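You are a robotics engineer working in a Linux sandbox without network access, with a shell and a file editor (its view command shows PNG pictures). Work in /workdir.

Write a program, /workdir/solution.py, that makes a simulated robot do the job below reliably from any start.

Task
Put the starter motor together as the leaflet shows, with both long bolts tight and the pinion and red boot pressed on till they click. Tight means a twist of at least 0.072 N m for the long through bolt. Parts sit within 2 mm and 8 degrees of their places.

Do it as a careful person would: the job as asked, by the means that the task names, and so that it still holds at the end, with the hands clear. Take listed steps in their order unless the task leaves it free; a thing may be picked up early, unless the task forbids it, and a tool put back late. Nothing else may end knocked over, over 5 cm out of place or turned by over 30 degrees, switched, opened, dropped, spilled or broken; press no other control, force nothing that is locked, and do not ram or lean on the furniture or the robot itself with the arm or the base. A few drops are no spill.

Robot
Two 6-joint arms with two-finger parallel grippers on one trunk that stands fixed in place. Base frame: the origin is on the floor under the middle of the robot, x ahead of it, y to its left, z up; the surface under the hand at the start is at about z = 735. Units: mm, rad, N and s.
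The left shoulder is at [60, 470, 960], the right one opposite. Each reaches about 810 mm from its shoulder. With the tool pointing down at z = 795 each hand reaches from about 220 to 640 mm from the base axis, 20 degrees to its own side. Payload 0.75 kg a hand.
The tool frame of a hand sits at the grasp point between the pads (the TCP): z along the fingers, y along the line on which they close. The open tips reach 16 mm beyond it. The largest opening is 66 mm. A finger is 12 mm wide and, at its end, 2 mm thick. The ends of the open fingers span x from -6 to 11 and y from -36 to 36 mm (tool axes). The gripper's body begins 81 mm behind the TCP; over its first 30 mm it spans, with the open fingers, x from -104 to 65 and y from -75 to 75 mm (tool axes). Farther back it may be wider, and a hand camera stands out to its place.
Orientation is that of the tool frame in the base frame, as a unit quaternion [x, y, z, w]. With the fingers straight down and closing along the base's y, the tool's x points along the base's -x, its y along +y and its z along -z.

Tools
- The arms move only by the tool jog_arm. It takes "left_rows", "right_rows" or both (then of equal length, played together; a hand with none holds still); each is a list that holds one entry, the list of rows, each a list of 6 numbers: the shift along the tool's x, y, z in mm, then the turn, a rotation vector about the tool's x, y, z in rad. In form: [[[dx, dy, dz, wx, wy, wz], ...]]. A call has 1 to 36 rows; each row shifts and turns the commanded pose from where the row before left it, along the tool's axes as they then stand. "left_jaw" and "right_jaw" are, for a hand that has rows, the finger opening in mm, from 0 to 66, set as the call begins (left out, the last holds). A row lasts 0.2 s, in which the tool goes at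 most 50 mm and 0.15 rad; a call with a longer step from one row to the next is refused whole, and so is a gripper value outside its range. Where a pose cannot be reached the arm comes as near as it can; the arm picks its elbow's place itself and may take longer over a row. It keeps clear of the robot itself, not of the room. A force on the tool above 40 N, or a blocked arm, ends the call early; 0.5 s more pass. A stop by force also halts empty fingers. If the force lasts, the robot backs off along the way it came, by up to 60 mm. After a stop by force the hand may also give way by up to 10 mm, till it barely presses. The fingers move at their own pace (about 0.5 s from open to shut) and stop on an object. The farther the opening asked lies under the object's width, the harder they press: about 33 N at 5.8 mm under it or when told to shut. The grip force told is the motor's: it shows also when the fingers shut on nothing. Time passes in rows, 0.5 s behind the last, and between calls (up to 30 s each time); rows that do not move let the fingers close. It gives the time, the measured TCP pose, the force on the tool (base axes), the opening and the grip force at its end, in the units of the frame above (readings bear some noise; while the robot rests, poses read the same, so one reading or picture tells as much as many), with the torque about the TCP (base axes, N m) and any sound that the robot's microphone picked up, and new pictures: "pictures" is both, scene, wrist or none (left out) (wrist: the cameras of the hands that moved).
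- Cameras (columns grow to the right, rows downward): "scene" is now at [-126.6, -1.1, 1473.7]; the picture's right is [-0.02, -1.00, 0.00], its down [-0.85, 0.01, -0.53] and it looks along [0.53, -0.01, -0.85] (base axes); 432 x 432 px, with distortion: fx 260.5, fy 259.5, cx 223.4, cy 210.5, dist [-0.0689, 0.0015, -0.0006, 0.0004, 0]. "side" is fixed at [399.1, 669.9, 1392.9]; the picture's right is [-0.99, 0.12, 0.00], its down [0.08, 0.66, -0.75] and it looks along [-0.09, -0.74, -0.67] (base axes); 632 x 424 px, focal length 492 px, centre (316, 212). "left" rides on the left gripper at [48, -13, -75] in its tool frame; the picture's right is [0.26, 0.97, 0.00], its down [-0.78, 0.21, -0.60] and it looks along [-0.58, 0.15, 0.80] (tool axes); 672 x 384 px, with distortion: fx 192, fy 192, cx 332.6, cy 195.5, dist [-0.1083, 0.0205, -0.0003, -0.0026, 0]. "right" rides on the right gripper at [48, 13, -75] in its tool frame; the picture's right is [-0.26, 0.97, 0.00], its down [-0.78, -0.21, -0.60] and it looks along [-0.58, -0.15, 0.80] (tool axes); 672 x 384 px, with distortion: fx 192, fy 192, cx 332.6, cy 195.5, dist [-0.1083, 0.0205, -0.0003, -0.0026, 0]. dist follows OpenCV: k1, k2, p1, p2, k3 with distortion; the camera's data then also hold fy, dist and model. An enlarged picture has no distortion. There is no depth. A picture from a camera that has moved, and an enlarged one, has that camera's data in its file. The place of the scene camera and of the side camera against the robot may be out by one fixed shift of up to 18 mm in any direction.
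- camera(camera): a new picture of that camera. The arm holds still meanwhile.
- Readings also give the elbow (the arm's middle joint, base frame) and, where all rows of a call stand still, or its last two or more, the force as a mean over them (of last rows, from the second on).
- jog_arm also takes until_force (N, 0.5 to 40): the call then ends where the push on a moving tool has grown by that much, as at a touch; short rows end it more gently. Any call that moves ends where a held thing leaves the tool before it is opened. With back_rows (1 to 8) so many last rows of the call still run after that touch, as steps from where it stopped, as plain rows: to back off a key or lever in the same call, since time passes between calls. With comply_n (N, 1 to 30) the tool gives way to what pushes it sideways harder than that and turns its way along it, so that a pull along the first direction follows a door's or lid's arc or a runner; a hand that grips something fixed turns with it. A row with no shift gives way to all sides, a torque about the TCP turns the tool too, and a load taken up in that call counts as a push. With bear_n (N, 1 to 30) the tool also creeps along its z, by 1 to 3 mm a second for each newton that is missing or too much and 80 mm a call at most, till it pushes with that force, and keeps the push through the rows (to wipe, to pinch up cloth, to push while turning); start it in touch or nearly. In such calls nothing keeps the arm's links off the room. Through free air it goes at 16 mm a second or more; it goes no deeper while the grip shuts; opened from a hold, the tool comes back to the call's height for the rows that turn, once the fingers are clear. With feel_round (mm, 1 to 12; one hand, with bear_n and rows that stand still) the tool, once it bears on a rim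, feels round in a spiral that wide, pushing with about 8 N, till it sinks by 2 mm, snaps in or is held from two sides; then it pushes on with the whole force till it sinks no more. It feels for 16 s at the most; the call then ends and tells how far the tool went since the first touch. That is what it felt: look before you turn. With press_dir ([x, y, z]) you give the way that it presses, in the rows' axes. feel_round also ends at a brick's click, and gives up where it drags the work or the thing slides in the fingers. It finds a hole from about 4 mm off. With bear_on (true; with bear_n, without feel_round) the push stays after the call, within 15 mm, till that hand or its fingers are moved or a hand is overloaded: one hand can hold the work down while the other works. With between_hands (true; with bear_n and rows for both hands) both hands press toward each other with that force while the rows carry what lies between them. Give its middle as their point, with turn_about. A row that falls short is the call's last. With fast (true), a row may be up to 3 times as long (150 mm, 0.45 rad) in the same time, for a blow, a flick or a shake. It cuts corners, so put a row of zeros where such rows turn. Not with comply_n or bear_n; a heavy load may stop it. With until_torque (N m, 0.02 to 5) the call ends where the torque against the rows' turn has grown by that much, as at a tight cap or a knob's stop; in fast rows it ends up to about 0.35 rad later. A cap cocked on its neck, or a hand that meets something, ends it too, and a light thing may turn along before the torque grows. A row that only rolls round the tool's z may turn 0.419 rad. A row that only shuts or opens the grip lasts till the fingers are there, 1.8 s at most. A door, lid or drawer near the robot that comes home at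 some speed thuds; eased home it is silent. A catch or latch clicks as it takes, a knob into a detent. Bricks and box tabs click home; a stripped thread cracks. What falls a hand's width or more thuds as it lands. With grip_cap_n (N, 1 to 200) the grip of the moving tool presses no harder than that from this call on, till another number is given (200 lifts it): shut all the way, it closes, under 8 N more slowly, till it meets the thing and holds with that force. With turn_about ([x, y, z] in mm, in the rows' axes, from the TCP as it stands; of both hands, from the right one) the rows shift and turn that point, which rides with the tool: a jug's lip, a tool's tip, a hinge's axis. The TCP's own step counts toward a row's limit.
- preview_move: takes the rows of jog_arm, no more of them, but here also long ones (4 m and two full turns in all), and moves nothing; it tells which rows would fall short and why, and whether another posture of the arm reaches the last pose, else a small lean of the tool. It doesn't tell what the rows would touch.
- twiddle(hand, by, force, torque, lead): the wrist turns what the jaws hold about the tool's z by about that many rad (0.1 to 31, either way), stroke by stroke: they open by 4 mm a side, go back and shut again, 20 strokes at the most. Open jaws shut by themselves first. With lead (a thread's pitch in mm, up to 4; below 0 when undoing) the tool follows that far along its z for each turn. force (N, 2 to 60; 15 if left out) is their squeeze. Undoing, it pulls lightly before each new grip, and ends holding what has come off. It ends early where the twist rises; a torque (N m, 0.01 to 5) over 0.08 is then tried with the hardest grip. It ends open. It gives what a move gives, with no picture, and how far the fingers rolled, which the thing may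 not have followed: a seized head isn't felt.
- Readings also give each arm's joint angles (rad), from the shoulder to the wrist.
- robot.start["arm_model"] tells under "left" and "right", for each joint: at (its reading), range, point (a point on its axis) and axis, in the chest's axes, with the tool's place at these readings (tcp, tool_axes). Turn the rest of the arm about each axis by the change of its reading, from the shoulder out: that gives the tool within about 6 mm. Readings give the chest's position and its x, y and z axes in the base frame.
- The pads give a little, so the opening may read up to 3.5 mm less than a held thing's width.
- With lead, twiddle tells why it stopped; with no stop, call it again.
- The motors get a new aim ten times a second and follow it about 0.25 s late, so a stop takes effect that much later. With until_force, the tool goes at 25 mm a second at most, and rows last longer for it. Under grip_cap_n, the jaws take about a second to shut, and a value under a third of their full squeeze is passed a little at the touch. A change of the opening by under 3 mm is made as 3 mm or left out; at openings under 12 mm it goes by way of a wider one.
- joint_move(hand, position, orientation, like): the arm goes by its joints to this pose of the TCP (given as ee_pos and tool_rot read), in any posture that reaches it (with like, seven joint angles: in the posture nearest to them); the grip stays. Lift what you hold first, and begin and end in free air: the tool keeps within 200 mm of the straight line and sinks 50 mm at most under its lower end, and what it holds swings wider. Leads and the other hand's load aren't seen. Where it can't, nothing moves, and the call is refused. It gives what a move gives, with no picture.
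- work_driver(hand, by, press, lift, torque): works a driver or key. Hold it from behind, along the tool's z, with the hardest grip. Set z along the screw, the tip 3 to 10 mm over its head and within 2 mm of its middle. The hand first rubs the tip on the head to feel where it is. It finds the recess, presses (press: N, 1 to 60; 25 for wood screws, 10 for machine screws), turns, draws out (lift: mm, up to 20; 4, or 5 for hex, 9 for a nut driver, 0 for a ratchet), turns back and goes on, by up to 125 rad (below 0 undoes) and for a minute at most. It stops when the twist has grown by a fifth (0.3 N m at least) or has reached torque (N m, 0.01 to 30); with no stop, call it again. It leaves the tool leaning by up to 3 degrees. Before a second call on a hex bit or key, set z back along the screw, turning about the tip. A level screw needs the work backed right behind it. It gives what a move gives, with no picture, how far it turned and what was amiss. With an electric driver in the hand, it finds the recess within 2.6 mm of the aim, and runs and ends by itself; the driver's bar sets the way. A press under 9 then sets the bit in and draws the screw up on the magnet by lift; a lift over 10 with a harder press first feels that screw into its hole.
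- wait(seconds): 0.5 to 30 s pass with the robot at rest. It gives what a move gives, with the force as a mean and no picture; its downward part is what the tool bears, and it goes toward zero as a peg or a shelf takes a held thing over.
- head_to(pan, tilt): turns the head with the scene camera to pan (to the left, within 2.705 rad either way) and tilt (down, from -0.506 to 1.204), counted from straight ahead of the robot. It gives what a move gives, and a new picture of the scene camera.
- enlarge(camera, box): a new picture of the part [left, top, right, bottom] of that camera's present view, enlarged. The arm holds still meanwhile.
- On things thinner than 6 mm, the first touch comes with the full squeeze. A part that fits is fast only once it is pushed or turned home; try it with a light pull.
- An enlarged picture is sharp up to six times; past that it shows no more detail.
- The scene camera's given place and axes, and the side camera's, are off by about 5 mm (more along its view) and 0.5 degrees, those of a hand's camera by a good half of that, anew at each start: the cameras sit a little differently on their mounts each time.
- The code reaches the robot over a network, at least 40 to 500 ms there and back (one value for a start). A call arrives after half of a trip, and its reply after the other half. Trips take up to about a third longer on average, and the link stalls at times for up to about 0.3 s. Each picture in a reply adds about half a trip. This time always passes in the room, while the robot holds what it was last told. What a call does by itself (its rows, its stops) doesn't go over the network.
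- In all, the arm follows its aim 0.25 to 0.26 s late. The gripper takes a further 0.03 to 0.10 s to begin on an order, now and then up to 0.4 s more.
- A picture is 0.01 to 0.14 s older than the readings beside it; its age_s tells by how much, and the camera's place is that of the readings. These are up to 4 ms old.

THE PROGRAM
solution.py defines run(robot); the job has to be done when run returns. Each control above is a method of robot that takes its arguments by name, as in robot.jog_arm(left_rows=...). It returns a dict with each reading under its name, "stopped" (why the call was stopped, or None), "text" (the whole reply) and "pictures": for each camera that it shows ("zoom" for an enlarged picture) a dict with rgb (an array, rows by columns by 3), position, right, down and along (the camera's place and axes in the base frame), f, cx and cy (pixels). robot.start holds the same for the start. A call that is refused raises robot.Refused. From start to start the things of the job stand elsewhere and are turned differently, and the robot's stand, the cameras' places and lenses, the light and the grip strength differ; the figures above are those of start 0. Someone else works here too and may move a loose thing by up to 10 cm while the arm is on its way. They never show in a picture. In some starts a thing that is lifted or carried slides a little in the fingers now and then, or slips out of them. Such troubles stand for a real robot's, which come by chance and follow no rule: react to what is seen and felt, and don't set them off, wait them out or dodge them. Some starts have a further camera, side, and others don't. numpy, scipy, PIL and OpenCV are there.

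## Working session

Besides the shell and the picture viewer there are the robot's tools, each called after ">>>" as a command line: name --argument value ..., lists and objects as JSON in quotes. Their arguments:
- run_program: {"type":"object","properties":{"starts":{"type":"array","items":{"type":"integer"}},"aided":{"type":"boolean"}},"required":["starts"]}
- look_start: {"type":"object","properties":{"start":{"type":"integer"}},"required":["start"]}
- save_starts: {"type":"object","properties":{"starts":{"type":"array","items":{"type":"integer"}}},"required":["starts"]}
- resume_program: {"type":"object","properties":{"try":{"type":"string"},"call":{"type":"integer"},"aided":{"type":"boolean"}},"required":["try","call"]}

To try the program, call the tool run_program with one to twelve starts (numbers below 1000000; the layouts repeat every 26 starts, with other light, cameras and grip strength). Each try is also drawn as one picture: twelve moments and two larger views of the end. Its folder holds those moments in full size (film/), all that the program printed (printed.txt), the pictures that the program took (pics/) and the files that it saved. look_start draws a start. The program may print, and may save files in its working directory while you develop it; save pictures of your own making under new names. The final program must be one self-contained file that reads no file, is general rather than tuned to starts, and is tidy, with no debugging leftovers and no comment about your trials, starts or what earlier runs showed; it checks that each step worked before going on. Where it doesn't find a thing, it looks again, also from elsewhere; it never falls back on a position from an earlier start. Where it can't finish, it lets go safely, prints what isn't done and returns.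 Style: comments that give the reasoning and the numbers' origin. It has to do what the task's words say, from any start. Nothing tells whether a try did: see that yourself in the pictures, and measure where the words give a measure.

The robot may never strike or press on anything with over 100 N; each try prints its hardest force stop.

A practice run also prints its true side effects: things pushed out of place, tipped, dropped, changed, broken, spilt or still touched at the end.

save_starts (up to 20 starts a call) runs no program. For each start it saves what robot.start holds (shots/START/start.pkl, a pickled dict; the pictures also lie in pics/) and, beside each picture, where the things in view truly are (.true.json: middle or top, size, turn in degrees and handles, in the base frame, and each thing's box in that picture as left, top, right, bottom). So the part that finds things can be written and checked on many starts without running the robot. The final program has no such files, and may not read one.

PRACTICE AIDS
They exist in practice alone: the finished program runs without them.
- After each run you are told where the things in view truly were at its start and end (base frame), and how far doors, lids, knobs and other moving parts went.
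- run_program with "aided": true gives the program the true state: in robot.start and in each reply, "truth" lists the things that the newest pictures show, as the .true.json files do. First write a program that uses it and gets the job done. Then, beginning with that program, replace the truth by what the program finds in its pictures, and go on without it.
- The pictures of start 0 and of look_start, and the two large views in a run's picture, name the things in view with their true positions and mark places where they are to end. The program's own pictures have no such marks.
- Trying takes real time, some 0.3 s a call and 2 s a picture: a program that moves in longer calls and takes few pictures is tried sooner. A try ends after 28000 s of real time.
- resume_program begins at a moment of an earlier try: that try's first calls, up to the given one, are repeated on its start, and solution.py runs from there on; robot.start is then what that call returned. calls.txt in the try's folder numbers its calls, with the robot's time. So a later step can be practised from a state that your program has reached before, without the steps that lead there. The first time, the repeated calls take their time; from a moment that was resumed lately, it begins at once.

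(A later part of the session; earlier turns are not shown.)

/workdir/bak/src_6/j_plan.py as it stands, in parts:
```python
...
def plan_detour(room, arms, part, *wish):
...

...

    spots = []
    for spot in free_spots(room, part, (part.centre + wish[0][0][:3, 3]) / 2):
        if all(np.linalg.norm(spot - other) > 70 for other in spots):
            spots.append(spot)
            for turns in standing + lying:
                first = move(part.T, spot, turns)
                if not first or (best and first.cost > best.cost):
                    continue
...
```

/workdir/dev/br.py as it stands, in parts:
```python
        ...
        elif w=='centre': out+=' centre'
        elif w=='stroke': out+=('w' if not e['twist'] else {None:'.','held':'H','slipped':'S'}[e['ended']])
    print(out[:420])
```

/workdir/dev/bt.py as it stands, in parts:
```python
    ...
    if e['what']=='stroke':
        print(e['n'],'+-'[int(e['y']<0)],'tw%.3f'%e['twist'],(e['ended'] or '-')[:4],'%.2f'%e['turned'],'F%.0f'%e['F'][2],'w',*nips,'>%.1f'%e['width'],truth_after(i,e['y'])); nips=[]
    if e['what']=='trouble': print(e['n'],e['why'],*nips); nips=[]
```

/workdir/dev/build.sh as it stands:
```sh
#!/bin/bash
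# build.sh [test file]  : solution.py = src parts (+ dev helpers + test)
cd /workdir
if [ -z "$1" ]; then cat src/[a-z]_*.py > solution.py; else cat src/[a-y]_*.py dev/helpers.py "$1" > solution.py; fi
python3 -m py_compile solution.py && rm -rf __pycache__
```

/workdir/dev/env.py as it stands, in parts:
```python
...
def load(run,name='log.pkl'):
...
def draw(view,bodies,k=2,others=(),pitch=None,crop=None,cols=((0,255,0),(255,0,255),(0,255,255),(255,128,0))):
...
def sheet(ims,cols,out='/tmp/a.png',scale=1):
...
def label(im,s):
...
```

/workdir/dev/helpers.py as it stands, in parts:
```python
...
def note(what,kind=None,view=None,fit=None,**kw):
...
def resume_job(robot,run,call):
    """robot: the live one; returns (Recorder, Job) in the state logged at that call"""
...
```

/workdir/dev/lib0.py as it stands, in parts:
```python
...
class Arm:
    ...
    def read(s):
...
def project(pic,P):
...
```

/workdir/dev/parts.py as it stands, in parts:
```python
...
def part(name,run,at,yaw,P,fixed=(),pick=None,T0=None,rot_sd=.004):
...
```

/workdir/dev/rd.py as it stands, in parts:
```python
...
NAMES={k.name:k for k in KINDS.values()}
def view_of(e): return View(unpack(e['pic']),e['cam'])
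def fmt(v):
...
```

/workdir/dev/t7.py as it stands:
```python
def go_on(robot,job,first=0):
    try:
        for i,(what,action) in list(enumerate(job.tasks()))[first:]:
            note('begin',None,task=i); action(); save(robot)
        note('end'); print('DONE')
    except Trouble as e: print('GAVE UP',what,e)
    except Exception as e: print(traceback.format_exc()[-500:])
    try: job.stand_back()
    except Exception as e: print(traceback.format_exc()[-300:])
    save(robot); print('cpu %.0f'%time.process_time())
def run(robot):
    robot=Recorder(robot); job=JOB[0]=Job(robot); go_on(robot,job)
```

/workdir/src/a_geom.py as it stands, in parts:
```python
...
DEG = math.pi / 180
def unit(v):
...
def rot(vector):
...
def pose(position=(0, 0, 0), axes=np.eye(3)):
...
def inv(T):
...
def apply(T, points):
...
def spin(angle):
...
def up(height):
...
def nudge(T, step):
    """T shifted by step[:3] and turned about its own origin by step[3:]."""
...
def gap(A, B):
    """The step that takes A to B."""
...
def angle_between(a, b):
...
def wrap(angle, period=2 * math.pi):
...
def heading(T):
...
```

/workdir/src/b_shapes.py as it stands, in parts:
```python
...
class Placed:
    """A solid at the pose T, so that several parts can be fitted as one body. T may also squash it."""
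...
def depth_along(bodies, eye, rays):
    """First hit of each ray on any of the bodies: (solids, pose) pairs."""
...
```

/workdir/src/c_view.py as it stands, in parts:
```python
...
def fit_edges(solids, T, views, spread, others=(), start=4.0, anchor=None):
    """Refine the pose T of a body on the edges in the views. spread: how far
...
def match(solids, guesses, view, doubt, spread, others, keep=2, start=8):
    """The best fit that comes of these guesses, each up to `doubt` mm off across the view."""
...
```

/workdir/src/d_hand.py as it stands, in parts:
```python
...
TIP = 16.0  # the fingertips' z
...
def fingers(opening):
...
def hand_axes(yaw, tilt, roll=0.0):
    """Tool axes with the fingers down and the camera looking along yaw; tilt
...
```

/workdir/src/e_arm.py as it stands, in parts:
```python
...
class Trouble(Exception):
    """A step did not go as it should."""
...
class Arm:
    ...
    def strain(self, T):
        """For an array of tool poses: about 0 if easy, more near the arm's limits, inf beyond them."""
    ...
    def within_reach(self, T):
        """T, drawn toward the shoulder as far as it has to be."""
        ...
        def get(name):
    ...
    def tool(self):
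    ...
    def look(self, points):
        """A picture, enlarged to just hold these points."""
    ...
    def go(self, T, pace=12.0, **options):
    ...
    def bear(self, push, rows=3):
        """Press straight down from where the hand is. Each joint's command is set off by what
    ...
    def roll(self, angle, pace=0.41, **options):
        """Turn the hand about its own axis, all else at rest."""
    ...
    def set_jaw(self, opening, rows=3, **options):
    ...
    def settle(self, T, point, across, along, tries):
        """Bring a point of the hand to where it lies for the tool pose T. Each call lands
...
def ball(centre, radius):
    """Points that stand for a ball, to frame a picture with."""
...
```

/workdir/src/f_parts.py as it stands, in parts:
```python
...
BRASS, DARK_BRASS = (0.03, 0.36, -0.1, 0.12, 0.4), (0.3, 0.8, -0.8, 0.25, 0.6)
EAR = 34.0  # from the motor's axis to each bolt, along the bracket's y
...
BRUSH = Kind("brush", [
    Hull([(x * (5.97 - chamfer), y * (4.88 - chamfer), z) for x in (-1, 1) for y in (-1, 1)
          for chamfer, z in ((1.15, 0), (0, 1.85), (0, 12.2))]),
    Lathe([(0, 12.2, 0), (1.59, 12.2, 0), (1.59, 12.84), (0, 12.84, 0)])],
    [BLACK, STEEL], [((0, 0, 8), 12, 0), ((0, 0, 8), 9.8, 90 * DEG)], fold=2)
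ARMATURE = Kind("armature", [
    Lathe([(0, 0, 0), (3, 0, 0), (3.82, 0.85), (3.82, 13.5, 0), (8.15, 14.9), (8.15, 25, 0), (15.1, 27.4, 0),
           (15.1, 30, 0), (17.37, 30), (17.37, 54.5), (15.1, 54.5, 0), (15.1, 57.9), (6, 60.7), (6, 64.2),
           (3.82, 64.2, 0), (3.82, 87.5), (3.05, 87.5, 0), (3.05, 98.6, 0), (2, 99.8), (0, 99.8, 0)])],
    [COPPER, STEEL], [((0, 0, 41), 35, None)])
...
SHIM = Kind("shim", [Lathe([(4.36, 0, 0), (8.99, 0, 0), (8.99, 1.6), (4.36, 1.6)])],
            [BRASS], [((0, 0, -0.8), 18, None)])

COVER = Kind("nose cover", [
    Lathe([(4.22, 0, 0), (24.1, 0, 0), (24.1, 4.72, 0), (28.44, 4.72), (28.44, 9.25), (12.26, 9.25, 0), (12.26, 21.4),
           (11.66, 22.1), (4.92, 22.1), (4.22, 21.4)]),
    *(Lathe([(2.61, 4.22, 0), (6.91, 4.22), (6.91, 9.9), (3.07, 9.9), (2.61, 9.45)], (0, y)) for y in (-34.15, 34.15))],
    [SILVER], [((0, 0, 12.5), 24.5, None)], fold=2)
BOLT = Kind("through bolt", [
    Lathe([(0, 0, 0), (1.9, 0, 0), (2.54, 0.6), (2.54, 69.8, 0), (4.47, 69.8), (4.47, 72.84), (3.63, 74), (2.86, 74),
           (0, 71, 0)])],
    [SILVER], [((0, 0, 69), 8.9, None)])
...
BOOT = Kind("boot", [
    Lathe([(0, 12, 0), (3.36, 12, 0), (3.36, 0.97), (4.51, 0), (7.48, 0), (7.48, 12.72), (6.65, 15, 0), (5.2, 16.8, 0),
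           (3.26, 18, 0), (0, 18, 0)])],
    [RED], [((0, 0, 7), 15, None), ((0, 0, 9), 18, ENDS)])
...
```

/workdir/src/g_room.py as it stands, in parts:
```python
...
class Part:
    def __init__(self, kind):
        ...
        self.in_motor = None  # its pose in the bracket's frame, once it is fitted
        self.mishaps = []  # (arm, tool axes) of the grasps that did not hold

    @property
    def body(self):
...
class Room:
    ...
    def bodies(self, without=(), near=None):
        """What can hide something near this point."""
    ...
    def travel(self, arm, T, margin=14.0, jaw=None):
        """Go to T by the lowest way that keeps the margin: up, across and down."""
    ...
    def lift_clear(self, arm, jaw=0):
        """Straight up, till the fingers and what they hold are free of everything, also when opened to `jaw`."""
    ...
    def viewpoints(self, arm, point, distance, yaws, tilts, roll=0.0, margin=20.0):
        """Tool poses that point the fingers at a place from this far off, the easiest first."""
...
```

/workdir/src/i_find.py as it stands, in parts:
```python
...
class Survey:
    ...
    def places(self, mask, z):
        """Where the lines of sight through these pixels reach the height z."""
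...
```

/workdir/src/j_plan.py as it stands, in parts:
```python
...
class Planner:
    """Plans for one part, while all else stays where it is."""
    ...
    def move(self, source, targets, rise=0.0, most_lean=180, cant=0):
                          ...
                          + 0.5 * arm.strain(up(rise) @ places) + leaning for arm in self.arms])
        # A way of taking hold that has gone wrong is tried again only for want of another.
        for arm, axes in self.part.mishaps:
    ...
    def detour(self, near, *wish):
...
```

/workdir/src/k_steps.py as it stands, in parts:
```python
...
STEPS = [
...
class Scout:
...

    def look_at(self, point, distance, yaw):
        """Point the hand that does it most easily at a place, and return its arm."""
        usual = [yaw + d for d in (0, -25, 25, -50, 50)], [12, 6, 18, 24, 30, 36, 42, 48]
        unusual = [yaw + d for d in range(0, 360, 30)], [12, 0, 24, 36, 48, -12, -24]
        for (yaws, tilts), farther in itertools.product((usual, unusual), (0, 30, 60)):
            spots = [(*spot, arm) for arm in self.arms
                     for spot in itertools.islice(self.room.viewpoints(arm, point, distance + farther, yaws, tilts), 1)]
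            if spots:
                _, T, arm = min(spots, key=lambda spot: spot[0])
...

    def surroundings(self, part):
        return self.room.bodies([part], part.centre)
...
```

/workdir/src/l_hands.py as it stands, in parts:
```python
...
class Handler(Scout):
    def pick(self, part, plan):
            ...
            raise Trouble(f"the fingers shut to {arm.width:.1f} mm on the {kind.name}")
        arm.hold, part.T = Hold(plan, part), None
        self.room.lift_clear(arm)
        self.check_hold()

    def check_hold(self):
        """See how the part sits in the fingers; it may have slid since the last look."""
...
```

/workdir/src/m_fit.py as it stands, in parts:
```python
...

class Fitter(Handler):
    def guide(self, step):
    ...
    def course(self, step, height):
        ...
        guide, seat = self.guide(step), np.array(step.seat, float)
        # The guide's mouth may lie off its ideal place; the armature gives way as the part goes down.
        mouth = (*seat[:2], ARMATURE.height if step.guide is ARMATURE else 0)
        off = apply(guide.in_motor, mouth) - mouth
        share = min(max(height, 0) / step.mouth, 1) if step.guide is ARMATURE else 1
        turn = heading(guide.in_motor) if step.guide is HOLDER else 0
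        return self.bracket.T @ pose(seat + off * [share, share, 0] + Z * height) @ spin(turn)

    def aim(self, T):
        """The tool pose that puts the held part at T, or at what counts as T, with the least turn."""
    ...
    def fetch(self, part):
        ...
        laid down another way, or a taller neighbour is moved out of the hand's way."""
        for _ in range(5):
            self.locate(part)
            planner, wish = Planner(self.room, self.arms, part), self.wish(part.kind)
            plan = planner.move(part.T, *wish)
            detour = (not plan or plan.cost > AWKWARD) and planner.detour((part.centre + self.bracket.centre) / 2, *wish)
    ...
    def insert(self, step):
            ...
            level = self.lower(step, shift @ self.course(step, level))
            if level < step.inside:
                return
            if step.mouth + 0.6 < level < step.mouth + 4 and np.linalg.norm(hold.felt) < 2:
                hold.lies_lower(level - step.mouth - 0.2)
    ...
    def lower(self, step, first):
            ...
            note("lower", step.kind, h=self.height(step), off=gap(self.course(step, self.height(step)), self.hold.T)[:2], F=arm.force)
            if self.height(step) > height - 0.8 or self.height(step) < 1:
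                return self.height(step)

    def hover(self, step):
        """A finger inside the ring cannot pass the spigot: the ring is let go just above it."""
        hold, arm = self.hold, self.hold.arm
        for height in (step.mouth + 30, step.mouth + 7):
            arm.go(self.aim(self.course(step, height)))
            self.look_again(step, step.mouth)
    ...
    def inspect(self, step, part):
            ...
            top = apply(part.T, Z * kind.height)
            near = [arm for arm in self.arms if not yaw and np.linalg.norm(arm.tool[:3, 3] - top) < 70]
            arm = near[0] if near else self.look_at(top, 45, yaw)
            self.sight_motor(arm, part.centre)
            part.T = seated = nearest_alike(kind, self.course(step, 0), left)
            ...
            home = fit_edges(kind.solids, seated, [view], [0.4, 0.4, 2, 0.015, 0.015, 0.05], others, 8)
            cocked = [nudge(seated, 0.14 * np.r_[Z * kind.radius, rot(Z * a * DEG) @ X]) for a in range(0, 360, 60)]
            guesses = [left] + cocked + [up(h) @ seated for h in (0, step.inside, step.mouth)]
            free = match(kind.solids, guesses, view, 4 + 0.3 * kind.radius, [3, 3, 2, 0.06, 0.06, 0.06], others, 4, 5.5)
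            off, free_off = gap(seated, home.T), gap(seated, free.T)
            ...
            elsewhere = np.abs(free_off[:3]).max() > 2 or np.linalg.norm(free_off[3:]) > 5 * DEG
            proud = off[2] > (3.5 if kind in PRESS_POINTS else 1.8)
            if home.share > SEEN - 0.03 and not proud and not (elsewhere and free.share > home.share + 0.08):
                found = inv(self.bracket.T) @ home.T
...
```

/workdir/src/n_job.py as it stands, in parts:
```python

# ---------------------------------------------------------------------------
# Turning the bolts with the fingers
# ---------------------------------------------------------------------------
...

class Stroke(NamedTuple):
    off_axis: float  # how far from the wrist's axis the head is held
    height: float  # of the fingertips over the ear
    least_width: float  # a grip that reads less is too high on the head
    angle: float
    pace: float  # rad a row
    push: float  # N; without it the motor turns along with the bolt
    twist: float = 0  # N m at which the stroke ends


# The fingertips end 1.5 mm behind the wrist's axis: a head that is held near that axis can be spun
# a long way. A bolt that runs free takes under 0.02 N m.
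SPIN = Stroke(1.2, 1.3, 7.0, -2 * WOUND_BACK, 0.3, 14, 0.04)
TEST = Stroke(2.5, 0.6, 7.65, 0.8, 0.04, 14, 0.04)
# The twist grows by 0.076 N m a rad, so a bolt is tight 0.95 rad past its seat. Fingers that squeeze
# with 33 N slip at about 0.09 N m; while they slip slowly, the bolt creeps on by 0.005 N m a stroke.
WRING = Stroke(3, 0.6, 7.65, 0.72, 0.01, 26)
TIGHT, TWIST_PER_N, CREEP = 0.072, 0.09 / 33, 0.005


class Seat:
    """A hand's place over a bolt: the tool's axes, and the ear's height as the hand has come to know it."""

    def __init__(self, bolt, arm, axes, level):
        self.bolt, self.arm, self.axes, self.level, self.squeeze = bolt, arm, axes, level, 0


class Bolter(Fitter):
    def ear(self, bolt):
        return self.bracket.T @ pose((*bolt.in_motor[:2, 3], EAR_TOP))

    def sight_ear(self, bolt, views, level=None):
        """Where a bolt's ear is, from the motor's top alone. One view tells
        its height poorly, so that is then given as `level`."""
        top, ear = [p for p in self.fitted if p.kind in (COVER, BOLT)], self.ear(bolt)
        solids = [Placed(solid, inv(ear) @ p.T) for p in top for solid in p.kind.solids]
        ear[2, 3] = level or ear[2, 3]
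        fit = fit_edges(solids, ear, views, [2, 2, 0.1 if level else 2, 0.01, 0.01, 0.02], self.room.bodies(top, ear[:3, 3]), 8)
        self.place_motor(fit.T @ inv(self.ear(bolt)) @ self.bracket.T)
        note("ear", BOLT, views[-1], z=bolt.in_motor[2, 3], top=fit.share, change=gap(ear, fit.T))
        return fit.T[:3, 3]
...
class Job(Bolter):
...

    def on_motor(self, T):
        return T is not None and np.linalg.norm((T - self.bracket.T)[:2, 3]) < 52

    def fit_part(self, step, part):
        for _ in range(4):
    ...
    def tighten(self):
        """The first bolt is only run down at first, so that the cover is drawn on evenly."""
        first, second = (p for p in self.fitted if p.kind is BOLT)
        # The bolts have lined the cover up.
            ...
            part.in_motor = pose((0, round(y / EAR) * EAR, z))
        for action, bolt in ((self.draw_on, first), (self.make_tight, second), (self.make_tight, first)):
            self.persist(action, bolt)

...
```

```bash
cd /workdir; mkdir -p bak/src_8; cp src/*.py bak/src_8/; python3 - <<'E'
import re
p='src/n_job.py'; s=open(p).read()
a=s.index('class Stroke(NamedTuple)'); b=s.index('# ---------------------------------------------------------------------------\n# The whole job')
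new='''class Stroke(NamedTuple):
    off_axis: float  # how far from the wrist's axis the head is held
    height: float  # of the fingertips over the ear
    angle: float
    pace: float  # rad a row
    push: float  # N; without it the motor turns along with the bolt


# The fingertips end 1.5 mm behind the wrist's axis. A head that is held near that axis can be spun a
# long way; one that may slip is held farther in, and turned by less than the cross in it repeats.
SPIN = Stroke(1.2, 1.3, -2 * WOUND_BACK, 0.3, 14)
NUDGE = Stroke(2.5, 0.6, 1.05, 0.05, 20)
WRING = Stroke(3, 0.6, 0.72, 0.01, 26)
# The wrist's torque reading is too coarse for a bolt this small, so the twist is told from the turn:
# fingers that squeeze with 33 N slip at about 0.09 N m, and a seated bolt gains 0.076 N m a rad.
# While they slip slowly, it creeps on by some 5 degrees a stroke.
TIGHT, SLIP_PER_N, TWIST_PER_RAD = 0.072, 0.09 / 33, 0.076


def cross_angle(view, T):
    """How the cross in the head of a bolt at T is turned, within a quarter turn."""
    grey = view.rgb.astype(np.float32).mean(2)

    def brightness(x, y, z):
        pixels = view.project(apply(T, np.stack(np.broadcast_arrays(x, y, z), -1))).astype(np.float32)
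        return cv2.remap(grey, pixels[..., 0], pixels[..., 1], cv2.INTER_CUBIC)

    # The floor of the recess is as bright as the head's flat rim. Its walls are darker, but for glints.
    around = np.arange(36)[None] * 10 * DEG
    rim = np.median(brightness(3.25 * np.cos(around), 3.25 * np.sin(around), BOLT.height))
    floor = np.minimum(brightness(*np.meshgrid(*[np.arange(-18, 19) / 10] * 2), BOLT.height - 2.2), rim)
    x, y = np.meshgrid(*[np.arange(-14, 15) / 10] * 2)

    def likeness(angle):
        across, along = np.sort(np.abs([x * math.cos(angle) + y * math.sin(angle), y * math.cos(angle) - x * math.sin(angle)]), 0)
        star = np.float32(1 / (1 + np.exp((across + 0.25 * along - 0.68) / 0.08)))
        return np.nan_to_num(cv2.matchTemplate(floor, star, cv2.TM_CCOEFF_NORMED, mask=np.float32(np.hypot(x, y) <= 1.4))).max()

    return max(np.arange(90) * DEG, key=likeness)


class Seat:
    """A hand's place over a bolt: the tool's axes, and where the hand has come to know the ear."""

    def __init__(self, bolt, arm, axes, ear):
        self.bolt, self.arm, self.axes, self.ear, self.squeeze = bolt, arm, axes, ear, 0


class Bolter(Fitter):
    def ear(self, bolt):
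        return self.bracket.T @ pose((*bolt.in_motor[:2, 3], EAR_TOP))

    def sight_ear(self, bolt, views, level=None):
        """Where a bolt's ear is, from the motor's top alone. One view tells
        its height poorly, so that is then given as `level`."""
        top, ear = [p for p in self.fitted if p.kind in (COVER, BOLT)], self.ear(bolt)
        solids = [Placed(solid, inv(ear) @ p.T) for p in top for solid in p.kind.solids]
        ear[2, 3] = level or ear[2, 3]
        fit = fit_edges(solids, ear, views, [2, 2, 0.1 if level else 2, 0.01, 0.01, 0.02], self.room.bodies(top, ear[:3, 3]), 8)
        self.place_motor(fit.T @ inv(self.ear(bolt)) @ self.bracket.T)
        note("ear", BOLT, views[-1], z=bolt.in_motor[2, 3], top=fit.share, change=gap(ear, fit.T))
        return fit.T[:3, 3]

    def track(self, seat):
        """Each grip drags the motor by a millimetre or two."""
        view = self.sight_motor(seat.arm, self.ear(seat.bolt)[:3, 3])
        seat.ear[:2] = self.sight_ear(seat.bolt, [view], seat.ear[2])[:2]

    def reach_over(self, bolt):
        """Bring the arm that stands upright most easily over a bolt, and wind its wrist back;
        on the way it sees the ear from three sides."""
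        place = self.ear(bolt)[:3, 3]
        spots = [(arm, tilt, hand_axes(math.atan2(*(place - arm.shoulder)[1::-1]), tilt * DEG))
                 for arm in self.arms for tilt in range(0, 10, 2)]
        arm, _, axes = min(spots, key=lambda s: min(s[0].strain(pose(place, s[2]) @ up(-TIP)), 1e3) + 10 * s[1])
        self.use(arm)
        self.room.travel(arm, arm.within_reach(up(36) @ pose(place, axes) @ up(-TIP)), jaw=HEAD_ROOM)
        self.sight_motor(arm, place)
        arm.go(arm.within_reach(up(15) @ pose(self.ear(bolt)[:3, 3], axes) @ up(-TIP)))
        views = []
        for angle in (1.4, -0.7, WOUND_BACK):
            arm.roll(angle - arm.rolled)
            views.append(arm.look(ball(self.ear(bolt)[:3, 3], 36)))
        seat = Seat(bolt, arm, axes, self.sight_ear(bolt, views))
        self.track(seat)
        return seat

    def take_head(self, seat, stroke):
        arm = seat.arm
        for _ in range(6):
            T = pose(seat.ear, seat.axes)
            T = T @ spin(heading(inv(T) @ arm.tool)) @ pose((-stroke.off_axis, 0, -TIP - stroke.height))
            arm.settle(T, Z * TIP, across=0.6, along=0.45, tries=12)
            arm.set_jaw(0, rows=1, grip_cap_n=200)
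            note("nip", BOLT, miss=apply(inv(T), apply(arm.tool, Z * TIP)) - Z * TIP, width=arm.width, h=seat.ear[2])
            # The head reads 7.3 to 8.2 mm: a wider grip is on the ear, a narrower one on the head's bevel.
            seat.ear[2] += 0.5 * (arm.width > 9.5) - 0.3 * (arm.width < 7.4)
            if 7 < arm.width <= 9.5:
                seat.squeeze = arm.squeeze
                return
            arm.set_jaw(HEAD_ROOM, rows=1)
            arm.go(up(2) @ T)
            self.track(seat)
        raise Trouble("the fingers miss the bolt's head")

    def turn(self, seat, stroke):
        """One stroke with a fresh grip. Returns how far the fingers turned before they left the head."""
        arm, bolt = seat.arm, seat.bolt
        self.take_head(seat, stroke)
        arm.bear(stroke.push, 2)
        start = arm.rolled
        with contextlib.suppress(Stopped):
            arm.roll(stroke.angle, stroke.pace)
        rolled = arm.rolled - start
        bolt.in_motor[2, 3] = max(bolt.in_motor[2, 3] - rolled * LEAD, BOLT_SEAT)
        note("stroke", BOLT, twist=stroke.pace, ended=arm.reply["stopped"], turned=rolled, F=arm.force, width=arm.width, y=bolt.in_motor[1, 3])
        arm.bear(0, 2)
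        arm.set_jaw(HEAD_ROOM, rows=1)
        # Short strokes go on from where the last one ended, so that they drag the motor round, not away.
        if arm.rolled + max(stroke.angle, NUDGE.angle) > -WOUND_BACK:
            if stroke.off_axis > SPIN.off_axis:
                arm.go(up(7) @ arm.tool)
            arm.roll(WOUND_BACK - arm.rolled)
        self.track(seat)
        return rolled

    def run_down(self, seat):
        """Spin a bolt down to a tenth of a millimetre above its seat, going by the thread's lead."""
        for _ in range(14):
            left = (seat.bolt.in_motor[2, 3] - BOLT_SEAT - 0.1) / LEAD
            if left < NUDGE.angle:
                return
            self.turn(seat, SPIN._replace(angle=left / math.ceil(left / SPIN.angle)))
        raise Trouble("a bolt cannot be spun")

    def draw_on(self, bolt):
        seat = self.reach_over(bolt)
        self.run_down(seat)
        self.room.lift_clear(seat.arm)

    def head_angle(self, seat):
        """How a bolt is turned in the motor, within a quarter turn."""
        T = pose(seat.bolt.T[:3, 3]) @ spin(heading(self.bracket.T))
        view = seat.arm.look(ball(apply(T, Z * BOLT.height), 8))
        head = match(BOLT.solids, [T], view, 1.5, [1, 1, 0.3, 0.002, 0.002, 0.002], self.surroundings(seat.bolt), start=4)
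        angle = cross_angle(view, head.T)
        note("head", BOLT, view, head, angle=angle / DEG, change=gap(T, head.T))
        return angle

    def make_tight(self, bolt):
        """Turn a bolt till the fingers slip on it, and wring it on from there to a quarter over the
        mark. It has to resist three strokes in a row, since one misread angle can feign two."""
        seat = self.reach_over(bolt)
        self.run_down(seat)
        angle = self.head_angle(seat)
        for _ in range(30):
            stroke = WRING if bolt.crept else NUDGE
            rolled, before, angle = self.turn(seat, stroke), angle, self.head_angle(seat)
            turned = wrap(before - angle - NUDGE.angle / 2, 90 * DEG) + NUDGE.angle / 2
            if rolled > stroke.angle / 2:
                bolt.crept = [] if turned > 0.7 * rolled else bolt.crept + [turned]
            twist = 0.9 * SLIP_PER_N * seat.squeeze + TWIST_PER_RAD * sum(bolt.crept[1:])
            note("turned", BOLT, by=turned / DEG, twist=twist)
            if len(bolt.crept) >= 3 and twist >= 1.25 * TIGHT:
                return self.room.lift_clear(seat.arm)
        raise Trouble("a bolt does not get tight")


'''
s=s[:a]+new+s[b:]
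s=s.replace('''        """The first bolt is only run down at first, so that the cover is drawn on evenly."""''','''        """The first bolt is only run down at first, so that the cover is drawn on evenly.
        Since one bolt may ease the other, the second is tried again at the end."""''')
s=s.replace('''        for action, bolt in ((self.draw_on, first), (self.make_tight, second), (self.make_tight, first)):
            self.persist(action, bolt)''','''        self.persist(self.draw_on, first)
        for bolt in (second, first, second):
            self.persist(self.make_tight, bolt)''')
open(p,'w').write(s)

p='src/g_room.py'; s=open(p).read()
s=s.replace('''        self.mishaps = []  # (arm, tool axes) of the grasps that did not hold
''','''        self.mishaps = []  # (arm, tool axes) of the grasps that did not hold
        self.crept = []  # of a bolt: how far it turned in each stroke since the fingers began to slip
''')
open(p,'w').write(s)

p='src/f_parts.py'; s=open(p).read()
s=s.replace("[BRASS], [((0, 0, -0.8), 18, None)])","[BRASS], [((0, 0, -2.2), 18, None)])")
open(p,'w').write(s)

p='src/j_plan.py'; s=open(p).read()
s=s.replace('''        # A way of taking hold that has gone wrong''','''        if self.kind is BOLT:
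            # Fingers that close toward the motor's axis keep it from swinging that way, and the camera sees its foot.
            costs += 5 * (places[..., :3, 0] * unit((places[..., :3, 3] - self.room.bracket.centre) * [1, 1, 0])).sum(-1) ** 2
        # A way of taking hold that has gone wrong''')
open(p,'w').write(s)
E
grep -n "def wrap" -A4 src/a_geom.py; grep -n "def depth_along" -A16 src/b_shapes.py; grep -n "def heading" -A4 src/a_geom.py; grep -n "def nudge" -A6 src/a_geom.py; sed -n 1,58p src/f_parts.py
```

```text
79:def wrap(angle, period=2 * math.pi):
80-    return (angle + period / 2) % period - period / 2
81-
82-
83-def heading(T):
155:def depth_along(bodies, eye, rays):
156-    """First hit of each ray on any of the bodies: (solids, pose) pairs."""
157-    t = np.full(len(rays), np.inf)
158-    for solids, T in bodies:
159-        local_eye, local_rays = apply(inv(T), eye), rays @ T[:3, :3]
160-        for solid in solids:
161-            t = np.minimum(t, solid.hit(local_eye, local_rays))
162-    return t
163-
164-
165-def visible_edges(solids, T, view, pitch, others=()):
166-    """The edge points and tangents (model frame) of a body that the view shows."""
167-    eye = apply(inv(T), view.eye)
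168-    points, tangents = map(np.vstack, zip(*(s.edges(eye, pitch) for s in solids)))
169-    world = apply(T, points)
170-    keep = view.shows(world, 3)
171-    points, tangents, world = points[keep], tangents[keep], world[keep]
83:def heading(T):
84-    return math.atan2(T[1, 0], T[0, 0])
57:def nudge(T, step):
58-    """T shifted by step[:3] and turned about its own origin by step[3:]."""
59-    return pose(T[:3, 3] + step[:3], rot(step[3:]) @ T[:3, :3])
60-
61-
62-def gap(A, B):
63-    """The step that takes A to B."""


# ---------------------------------------------------------------------------
# The parts, measured on enlarged pictures. Each model stands on z = 0 the way
# up that it goes into the motor, whose axis is the bracket's z.
# ---------------------------------------------------------------------------

ENDS = "ends"


class Kind:
    """solids: the shape. paints: its colours, the most telling first. grips: (point between the
    fingertips, width, direction in which the fingers close: an angle about z, None for any, or
    ENDS for along z). fold: how many turns about z look alike (0: any)."""

    def __init__(self, name, solids, paints, grips=(), fold=0):
        self.name, self.solids, self.paints, self.grips, self.fold = name, solids, paints, grips, fold
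        self.cloud = surface(solids)
        self.height = self.cloud[:, 2].max()
        self.radius = np.hypot(self.cloud[:, 0], self.cloud[:, 1]).max()
        self.middle = Z * self.height / 2
        self.outline = self.cloud[ConvexHull(self.cloud).vertices]
        self.size = max(self.radius, self.height / 2)
        self.topples = self.height > self.radius


def standing_poses(kind):
    return [spin(yaw * DEG) for yaw in (np.arange(0, 360 / kind.fold, 14) if kind.fold else [0])]


def rest_poses(kind):
    """The turns in which a kind can rest on a flat top."""
    poses = standing_poses(kind)
    if kind.topples:
        if kind is not HOUSING:  # which is alike at both ends
            poses += [pose(axes=rot(X * math.pi)) @ R for R in poses]
        poses += [spin(yaw * DEG) @ pose(axes=rot(Y * 90 * DEG)) @ spin(roll * DEG)
                  for yaw in range(0, 360, 18 if kind.size < 30 else 9) for roll in ((0, 90) if kind.fold == 2 else (0,))]
    return poses


def turned(outline, angle):
    return np.array(outline) @ rot(Z * angle)[:2, :2].T


def only_lines(hull, wanted):
    hull.lines, hull.creases = [line for line in hull.lines if wanted(line)], []
    return hull


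# Colours against the board's wood, which takes out the light: log of red over green,
# of green over blue, and of brightness; then how far hue and brightness vary with shading.
WOOD, BENCH = (0, 0, -0.1, 0.08, 0.45), (-0.34, -0.43, -0.4, 0.08, 0.45)
PAPER, SILVER, STEEL = (-0.16, -0.27, 0.45, 0.08, 0.25), (-0.16, -0.27, 0.1, 0.06, 0.5), (-0.16, -0.27, -0.5, 0.07, 0.6)
BLACK, BROWN, COPPER = (-0.1, -0.2, -1.3, 0.2, 0.35), (0.2, -0.08, -0.3, 0.07, 0.4), (0.45, 0.1, -0.2, 0.15, 0.5)
RED, ORANGE = (0.75, -0.22, -0.4, 0.2, 0.5), (0.6, -0.03, -0.3, 0.17, 0.5)
BRASS, DARK_BRASS = (0.03, 0.36, -0.1, 0.12, 0.4), (0.3, 0.8, -0.8, 0.25, 0.6)
```

```bash
cd /workdir; python3 - <<'E'
def sub(p,a,b):
    s=open(p).read(); assert s.count(a)==1,(p,a,s.count(a)); open(p,'w').write(s.replace(a,b))
sub('src/n_job.py','0.3 * (arm.width < 7.4)','0.3 * (arm.width < 7.2)')
p='src/m_fit.py'
sub(p,'''        # The guide's mouth may lie off its ideal place; the armature gives way as the part goes down.
''','''        # The guide's mouth may lie off its ideal place; armature and cover give way as the part goes down.
''')
sub(p,"if step.guide is ARMATURE else 1\n","if step.guide in (ARMATURE, COVER) else 1\n")
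sub(p,'''        for _ in range(5):
            self.locate(part)
            planner,''','''        for _ in range(5):
            if not self.on_motor(part.T):
                self.locate(part)
            planner,''')
sub(p,'''    def aim(self, T):''','''    def on_motor(self, T):
        return T is not None and np.linalg.norm((T - self.bracket.T)[:2, 3]) < 52

    def aim(self, T):''')
sub('src/n_job.py','''    def on_motor(self, T):
        return T is not None and np.linalg.norm((T - self.bracket.T)[:2, 3]) < 52

''','')
sub(p,'''            if level < step.inside:
                return
''','''            if 1.5 < level < step.inside and step.kind is not BOOT:
                # Caught on a rim, it may have swung in the fingers instead of going down.
                self.check_hold()
                level = self.height(step)
                if angle_between(hold.T[:3, 2], Z) > 8 * DEG:
                    raise Trouble(f"the {step.kind.name} has tipped in the fingers")
            if level < step.inside:
                return
''')
sub(p,'''            if self.height(step) > height - 0.8 or self.height(step) < 1:
                return self.height(step)
''','''            if self.height(step) > height - 0.8 or self.height(step) < 1:
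                return self.height(step)
            if step.kind is BOLT and 14 < self.height(step) < step.mouth - 5:
                # It is through the cover's ear, and its foot has still to find the bracket's.
                arm.go(self.aim(self.course(step, 8)))
                self.look_again(step, 0)
                arm.settle(self.aim(self.course(step, 6)), self.hold.in_tool[:3, 3], across=0.8, along=2.5, tries=4)
''')
sub(p,'''            near = [arm for arm in self.arms if not yaw and np.linalg.norm(arm.tool[:3, 3] - top) < 70]
            arm = near[0] if near else self.look_at(top, 45, yaw)
''','''            near = [arm for arm in self.arms if not yaw and kind is not BOLT and np.linalg.norm(arm.tool[:3, 3] - top) < 70]
            arm = near[0] if near else self.look_at(top, 45, yaw, apply(part.T, Z * 4) if kind is BOLT else None)
''')
sub(p,'''            cocked = [nudge(seated, 0.14 * np.r_[Z * kind.radius, rot(Z * a * DEG) @ X]) for a in range(0, 360, 60)]
            guesses = [left] + cocked + [up(h) @ seated for h in (0, step.inside, step.mouth)]
''','''            guesses = [left] + askew(kind, seated) + [up(h) @ seated for h in (0, step.inside, step.mouth)]
''')
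sub(p,'''class Fitter(Handler):''','''def askew(kind, seated):
    """Ways in which a part may sit badly: cocked on one edge, a brush tipped out of its
    box, or a bolt that hangs in the cover with its foot beside the hole."""
    pivot, lift = (Z * 62, 0) if kind is BOLT else (kind.middle, kind.radius)
    tilts = np.array({BOLT: [5], BRUSH: [10, 28, 46]}.get(kind, [8])) * DEG
    return [seated @ pose(pivot + Z * lift * math.sin(tilt), rot(rot(Z * a * DEG) @ X * tilt)) @ pose(-pivot)
            for tilt in tilts for a in range(0, 360, 45)]


class Fitter(Handler):''')
p='src/k_steps.py'
sub(p,'''    def look_at(self, point, distance, yaw):
        """Point the hand that does it most easily at a place, and return its arm."""
''','''    def look_at(self, point, distance, yaw, also=None):
        """Point the hand that does it most easily at a place, and return its arm.
        also: a second point, which the motor must not hide from it."""
''')
sub(p,'''            spots = [(*spot, arm) for arm in self.arms
                     for spot in itertools.islice(self.room.viewpoints(arm, point, distance + farther, yaws, tilts), 1)]
''','''            spots = []
            for arm in self.arms:
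                for cost, T in self.room.viewpoints(arm, point, distance + farther, yaws, tilts):
                    if also is None or not self.behind_motor(also, (T @ arm.mount)[:3, 3]):
                        spots.append((cost, T, arm))
                        break
''')
sub(p,'''    def surroundings(self, part):''','''    def behind_motor(self, point, eye):
        sights = point + 3.5 * np.array([X, -X, Y, -Y]) - eye
        return (depth_along([(self.motor, self.bracket.T)], eye, unit(sights)) < np.linalg.norm(sights, axis=1)).any()

    def surroundings(self, part):''')
p='src/l_hands.py'
sub(p,'''        arm.hold, part.T = Hold(plan, part), None
''','''        arm.hold, part.T = Hold(plan, part), None
        if kind is BOLT and fit.T[2, 2] > 0.9:
            # It comes out of a hole along its own axis.
            arm.go(arm.within_reach(pose(fit.T[:3, 2] * 64) @ arm.tool))
''')
E
grep -n "def angle_between" -A3 src/a_geom.py
cat > dev/f3.py <<'E'
exec(open('/workdir/dev/rd.py').read().split("if __name__")[0])
import time
def recheck(run,s,n,kind,step):
    d=pickle.load(open('/workdir/runs/%03d_start%d/log.pkl'%(run,s),'rb'))
    e=[e for e in d['log'] if e.get('what')=='inspect' and e['n']==n][0]
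    v=view_of(e); v.near=[(fingers(2*(abs(e['hand'][0,1])-1.65+1.77)),e['tool'])]
    W=e['world']; br=[T for k,T in W if k=='end bracket'][0]
    seated=min((T for k,T in W if k==kind.name),key=lambda T:np.linalg.norm(T[:3,3]-e['T'][:3,3]))
    others=[(NAMES[k].solids,T) for k,T in W if T is not seated and np.linalg.norm((T-br)[:2,3])<60]
    t=time.time()
    free=match(kind.solids,askew(kind,seated)+[up(h)@seated for h in (0,step.inside,step.mouth)],v,4+.3*kind.radius,[3,3,2,.06,.06,.06],others,4,5.5)
    print(n,fmt(gap(seated,free.T)),'%.2f home %.2f'%(free.share,e['share']),'%.1fs'%(time.time()-t))
    return label(draw(v,[(kind.solids,free.T)],1,others=others),'%d %.2f'%(n,free.share))
ims=[recheck(59,9,175,BRUSH,STEPS[3]),recheck(59,9,178,BRUSH,STEPS[3]),recheck(59,10,483,BOLT,STEPS[10]),recheck(59,10,486,BOLT,STEPS[10])]
sheet(ims,2)
E
rm -f /tmp/a.png; python3 dev/f3.py
```

```text
67:def angle_between(a, b):
68-    return math.atan2(np.linalg.norm(np.cross(a, b)), np.dot(a, b))
69-
70-
175 [0.0 -2.5 6.2|-46.7 -0.4 -0.1] 0.61 home 0.34 0.7s
178 [0.3 -2.8 4.8|-46.4 -1.0 -0.7] 0.64 home 0.29 0.5s
483 [-0.7 -4.8 1.1|-5.0 2.1 -0.1] 0.60 home 0.25 0.4s
486 [-1.9 -3.8 0.8|-4.5 3.2 -0.0] 0.61 home 0.41 0.4s
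```

View /tmp/a.png

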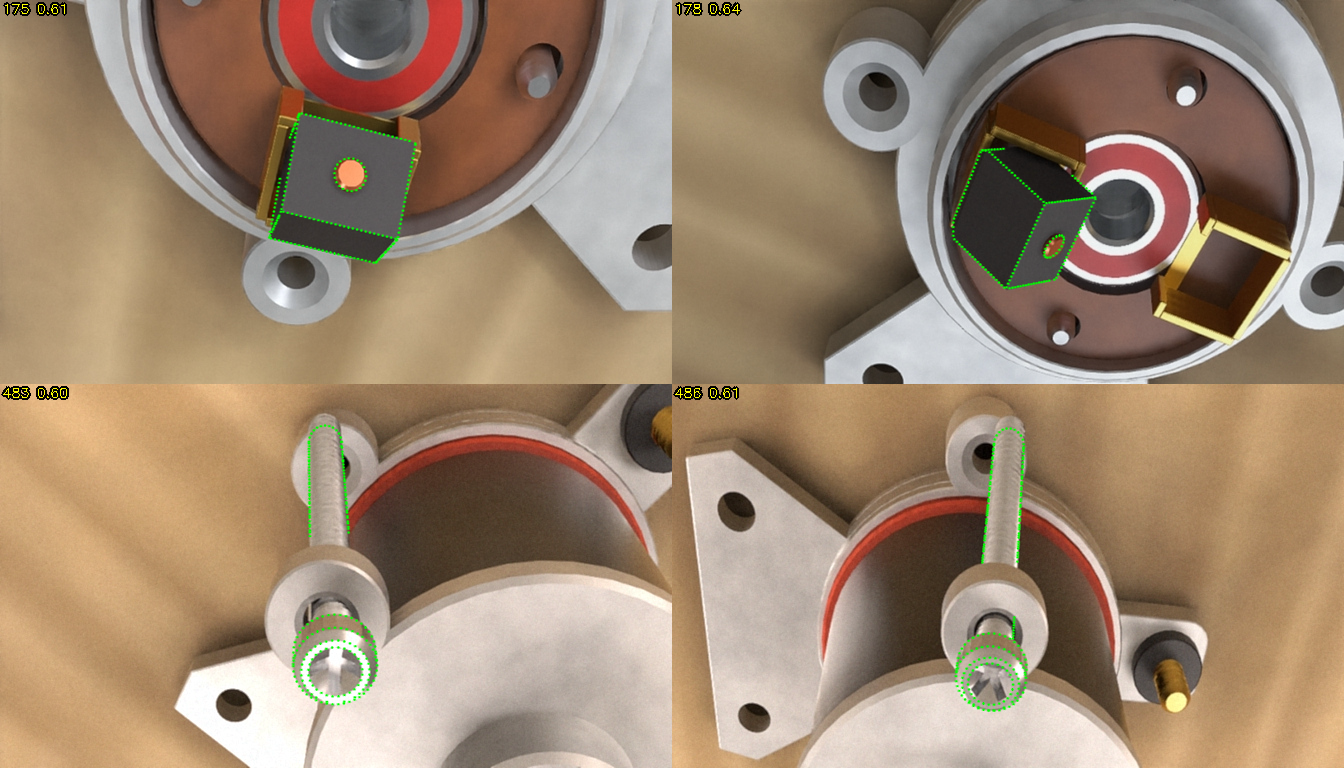

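```bash
cd /workdir; cat > dev/f4.py <<'E'
exec(open('/workdir/dev/rd.py').read().split("if __name__")[0])
import time
class Fake:
    Refused=RuntimeError
    def __init__(s,start): s.start=start
def job_at(run,s,n):
    d=pickle.load(open('/workdir/runs/%03d_start%d/log.pkl'%(run,s),'rb'))
    n=max(e['n'] for e in d['log'] if 'state' in e and e['n']<=n)
    return resume_job(Fake(d['start']),'%03d_start%d'%(run,s),n)[1]
def show(p): return p and '%s lean %d cost %.1f tilt %.0f'%(p.arm.side,p.grasp.lean,p.cost,math.degrees(math.acos(-(p.target@p.grasp.T)[2,2])))
if __name__=='__main__':
    j=job_at(59,9,147); part=[p for p in j.room.parts if p.kind is BRUSH][0]
    part.T=nudge(j.course(STEPS[2],0),np.r_[.3,-2.8,4.8,-46.4*DEG,0,0]); print(part.T[:3,3],j.bracket.T[:3,3])
    P=Planner(j.room,j.arms,part); w=j.wish(BRUSH); print('brush',show(P.move(part.T,*w)),show(P.detour(part.centre,*w)))
    j=job_at(59,10,441); part=[p for p in j.room.parts if p.kind is BOLT and p.in_motor is None][0]
    w=j.wish(BOLT); p=Planner(j.room,j.arms,part).move(part.T,*w); print('bolt in block',show(p),(p.target@p.grasp.T)[:3,0])
    part.T=nudge(j.course(STEPS[10],0),np.r_[-1.9,-3.8,.8,-4.5*DEG,3.2*DEG,0])
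    P=Planner(j.room,j.arms,part); print('bolt askew',show(P.move(part.T,*w)))
    for yaw in (0,90,180,270):
        part.T=pose((420,-170,749.5))@spin(yaw*DEG)@pose(axes=rot(Y*91.5*DEG))@pose(-BOLT.middle); t=time.time()
        P=Planner(j.room,j.arms,part); print('lying',yaw,show(P.move(part.T,*w)),show(P.detour(part.centre,*w)),'%.0fs'%(time.time()-t))
    import collections; M=collections.defaultdict(list)
    for f in glob.glob('/workdir/runs/05[69]*/log.pkl')+glob.glob('/workdir/runs/047*/log.pkl'):
        for e in pickle.load(open(f,'rb'))['log']:
            if e.get('what')=='inspect' and e['share']>.35 and e['off'][2]<1.8: M[e['kind']].append(np.hypot(*e['off'][:2]))
    for k,v in M.items(): print(k,np.sort(v)[-4:])
E
python3 dev/f4.py
```

```text
[390.99  17.01 764.95] [390.15  34.94 745.12]
brush left lean 30 cost 4.7 tilt 30 left lean 30 cost 2.7 tilt 30
bolt in block right lean 0 cost 0.2 tilt 0 [-1.    0.05 -0.  ]
bolt askew right lean 0 cost 0.2 tilt 0
lying 0 None right lean 90 cost 20.1 tilt 0 7s
lying 90 None right lean 90 cost 20.1 tilt 0 7s
lying 180 None right lean 90 cost 20.3 tilt 0 7s
lying 270 None right lean 90 cost 20.4 tilt 0 7s
bearing [0.5  0.5  0.51 0.55]
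brush holder [0.58 0.61 0.63 0.67]
brush [1.02 1.1  1.13 1.42]
armature [1.17 1.23 1.23 1.5 ]
seal ring [0.48 0.58 1.66 1.97]
housing [0.51 0.57 0.58 0.62]
shim [0.56 0.64 0.72 0.91]
nose cover [0.4  0.78 0.93 0.98]
through bolt [0.53 0.77 0.78 0.87]
pinion [0.5  0.67 0.72 0.78]
boot [0.01 0.29 0.32 0.33]
```

```bash
cd /workdir; python3 - <<'E'
def sub(p,a,b):
    s=open(p).read(); assert s.count(a)==1,(p,a,s.count(a)); open(p,'w').write(s.replace(a,b))
sub('src/m_fit.py','''            proud = off[2] > (3.5 if kind in PRESS_POINTS else 1.8)
            if home.share > SEEN - 0.03 and not proud and''','''            astray = off[2] > (3.5 if kind in PRESS_POINTS else 1.8) or math.hypot(*off[:2]) > 2.3
            if home.share > SEEN - 0.03 and not astray and''')
sub('dev/br.py',"out+=('w' if not e['twist'] else {None:'.','held':'H','slipped':'S'}[e['ended']])","out+='S' if e['ended'] else '.' if e['twist']>.1 else ''\n        elif w=='turned': out+=' %.0f'%e['by']")
sub('dev/bt.py',"""'tw%.3f'%e['twist'],(e['ended'] or '-')[:4],""","""{.3:'spin',.05:'nudge',.01:'wring'}.get(e['twist']),'STOP' if e['ended'] else '',""")
sub('dev/bt.py',"""    if e['what']=='trouble'""","""    if e['what']=='turned': print('      seen %.0f twist %.3f'%(e['by'],e['twist']))
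    if e['what']=='trouble'""")
E
cat > /tmp/sm.py <<'E'
exec(open('/workdir/dev/f4.py').read().split("if __name__=='__main__':\n    j=")[0])
H=pickle.load(open('/tmp/heads.pkl','rb')); G=[o for o in H if o['share']>.5][::4]
t=time.time(); e=np.array([wrap(cross_angle(view_of(o),o['T'])/DEG-o['yaw'],90) for o in G]); print(len(G),np.percentile(np.abs(e),[50,90,100]),(time.time()-t)/len(G))
j=job_at(59,10,441); 
for y in (-1,1):
    foot=apply(j.bracket.T,(0,y*EAR,14)); print([j.behind_motor(foot,foot+[60*math.cos(a),60*math.sin(a),200]) for a in np.arange(8)*45*DEG])
E
python3 /tmp/sm.py; python3 -m pyflakes --version; dev/build.sh dev/t7.py
```

```text
43 [ 1.   5.6 35. ] 0.09757283122040504
[np.False_, np.True_, np.True_, np.True_, np.False_, np.False_, np.False_, np.False_]
[np.True_, np.True_, np.True_, np.True_, np.True_, np.True_, np.True_, np.True_]
python3.13: No module named pyflakes
```

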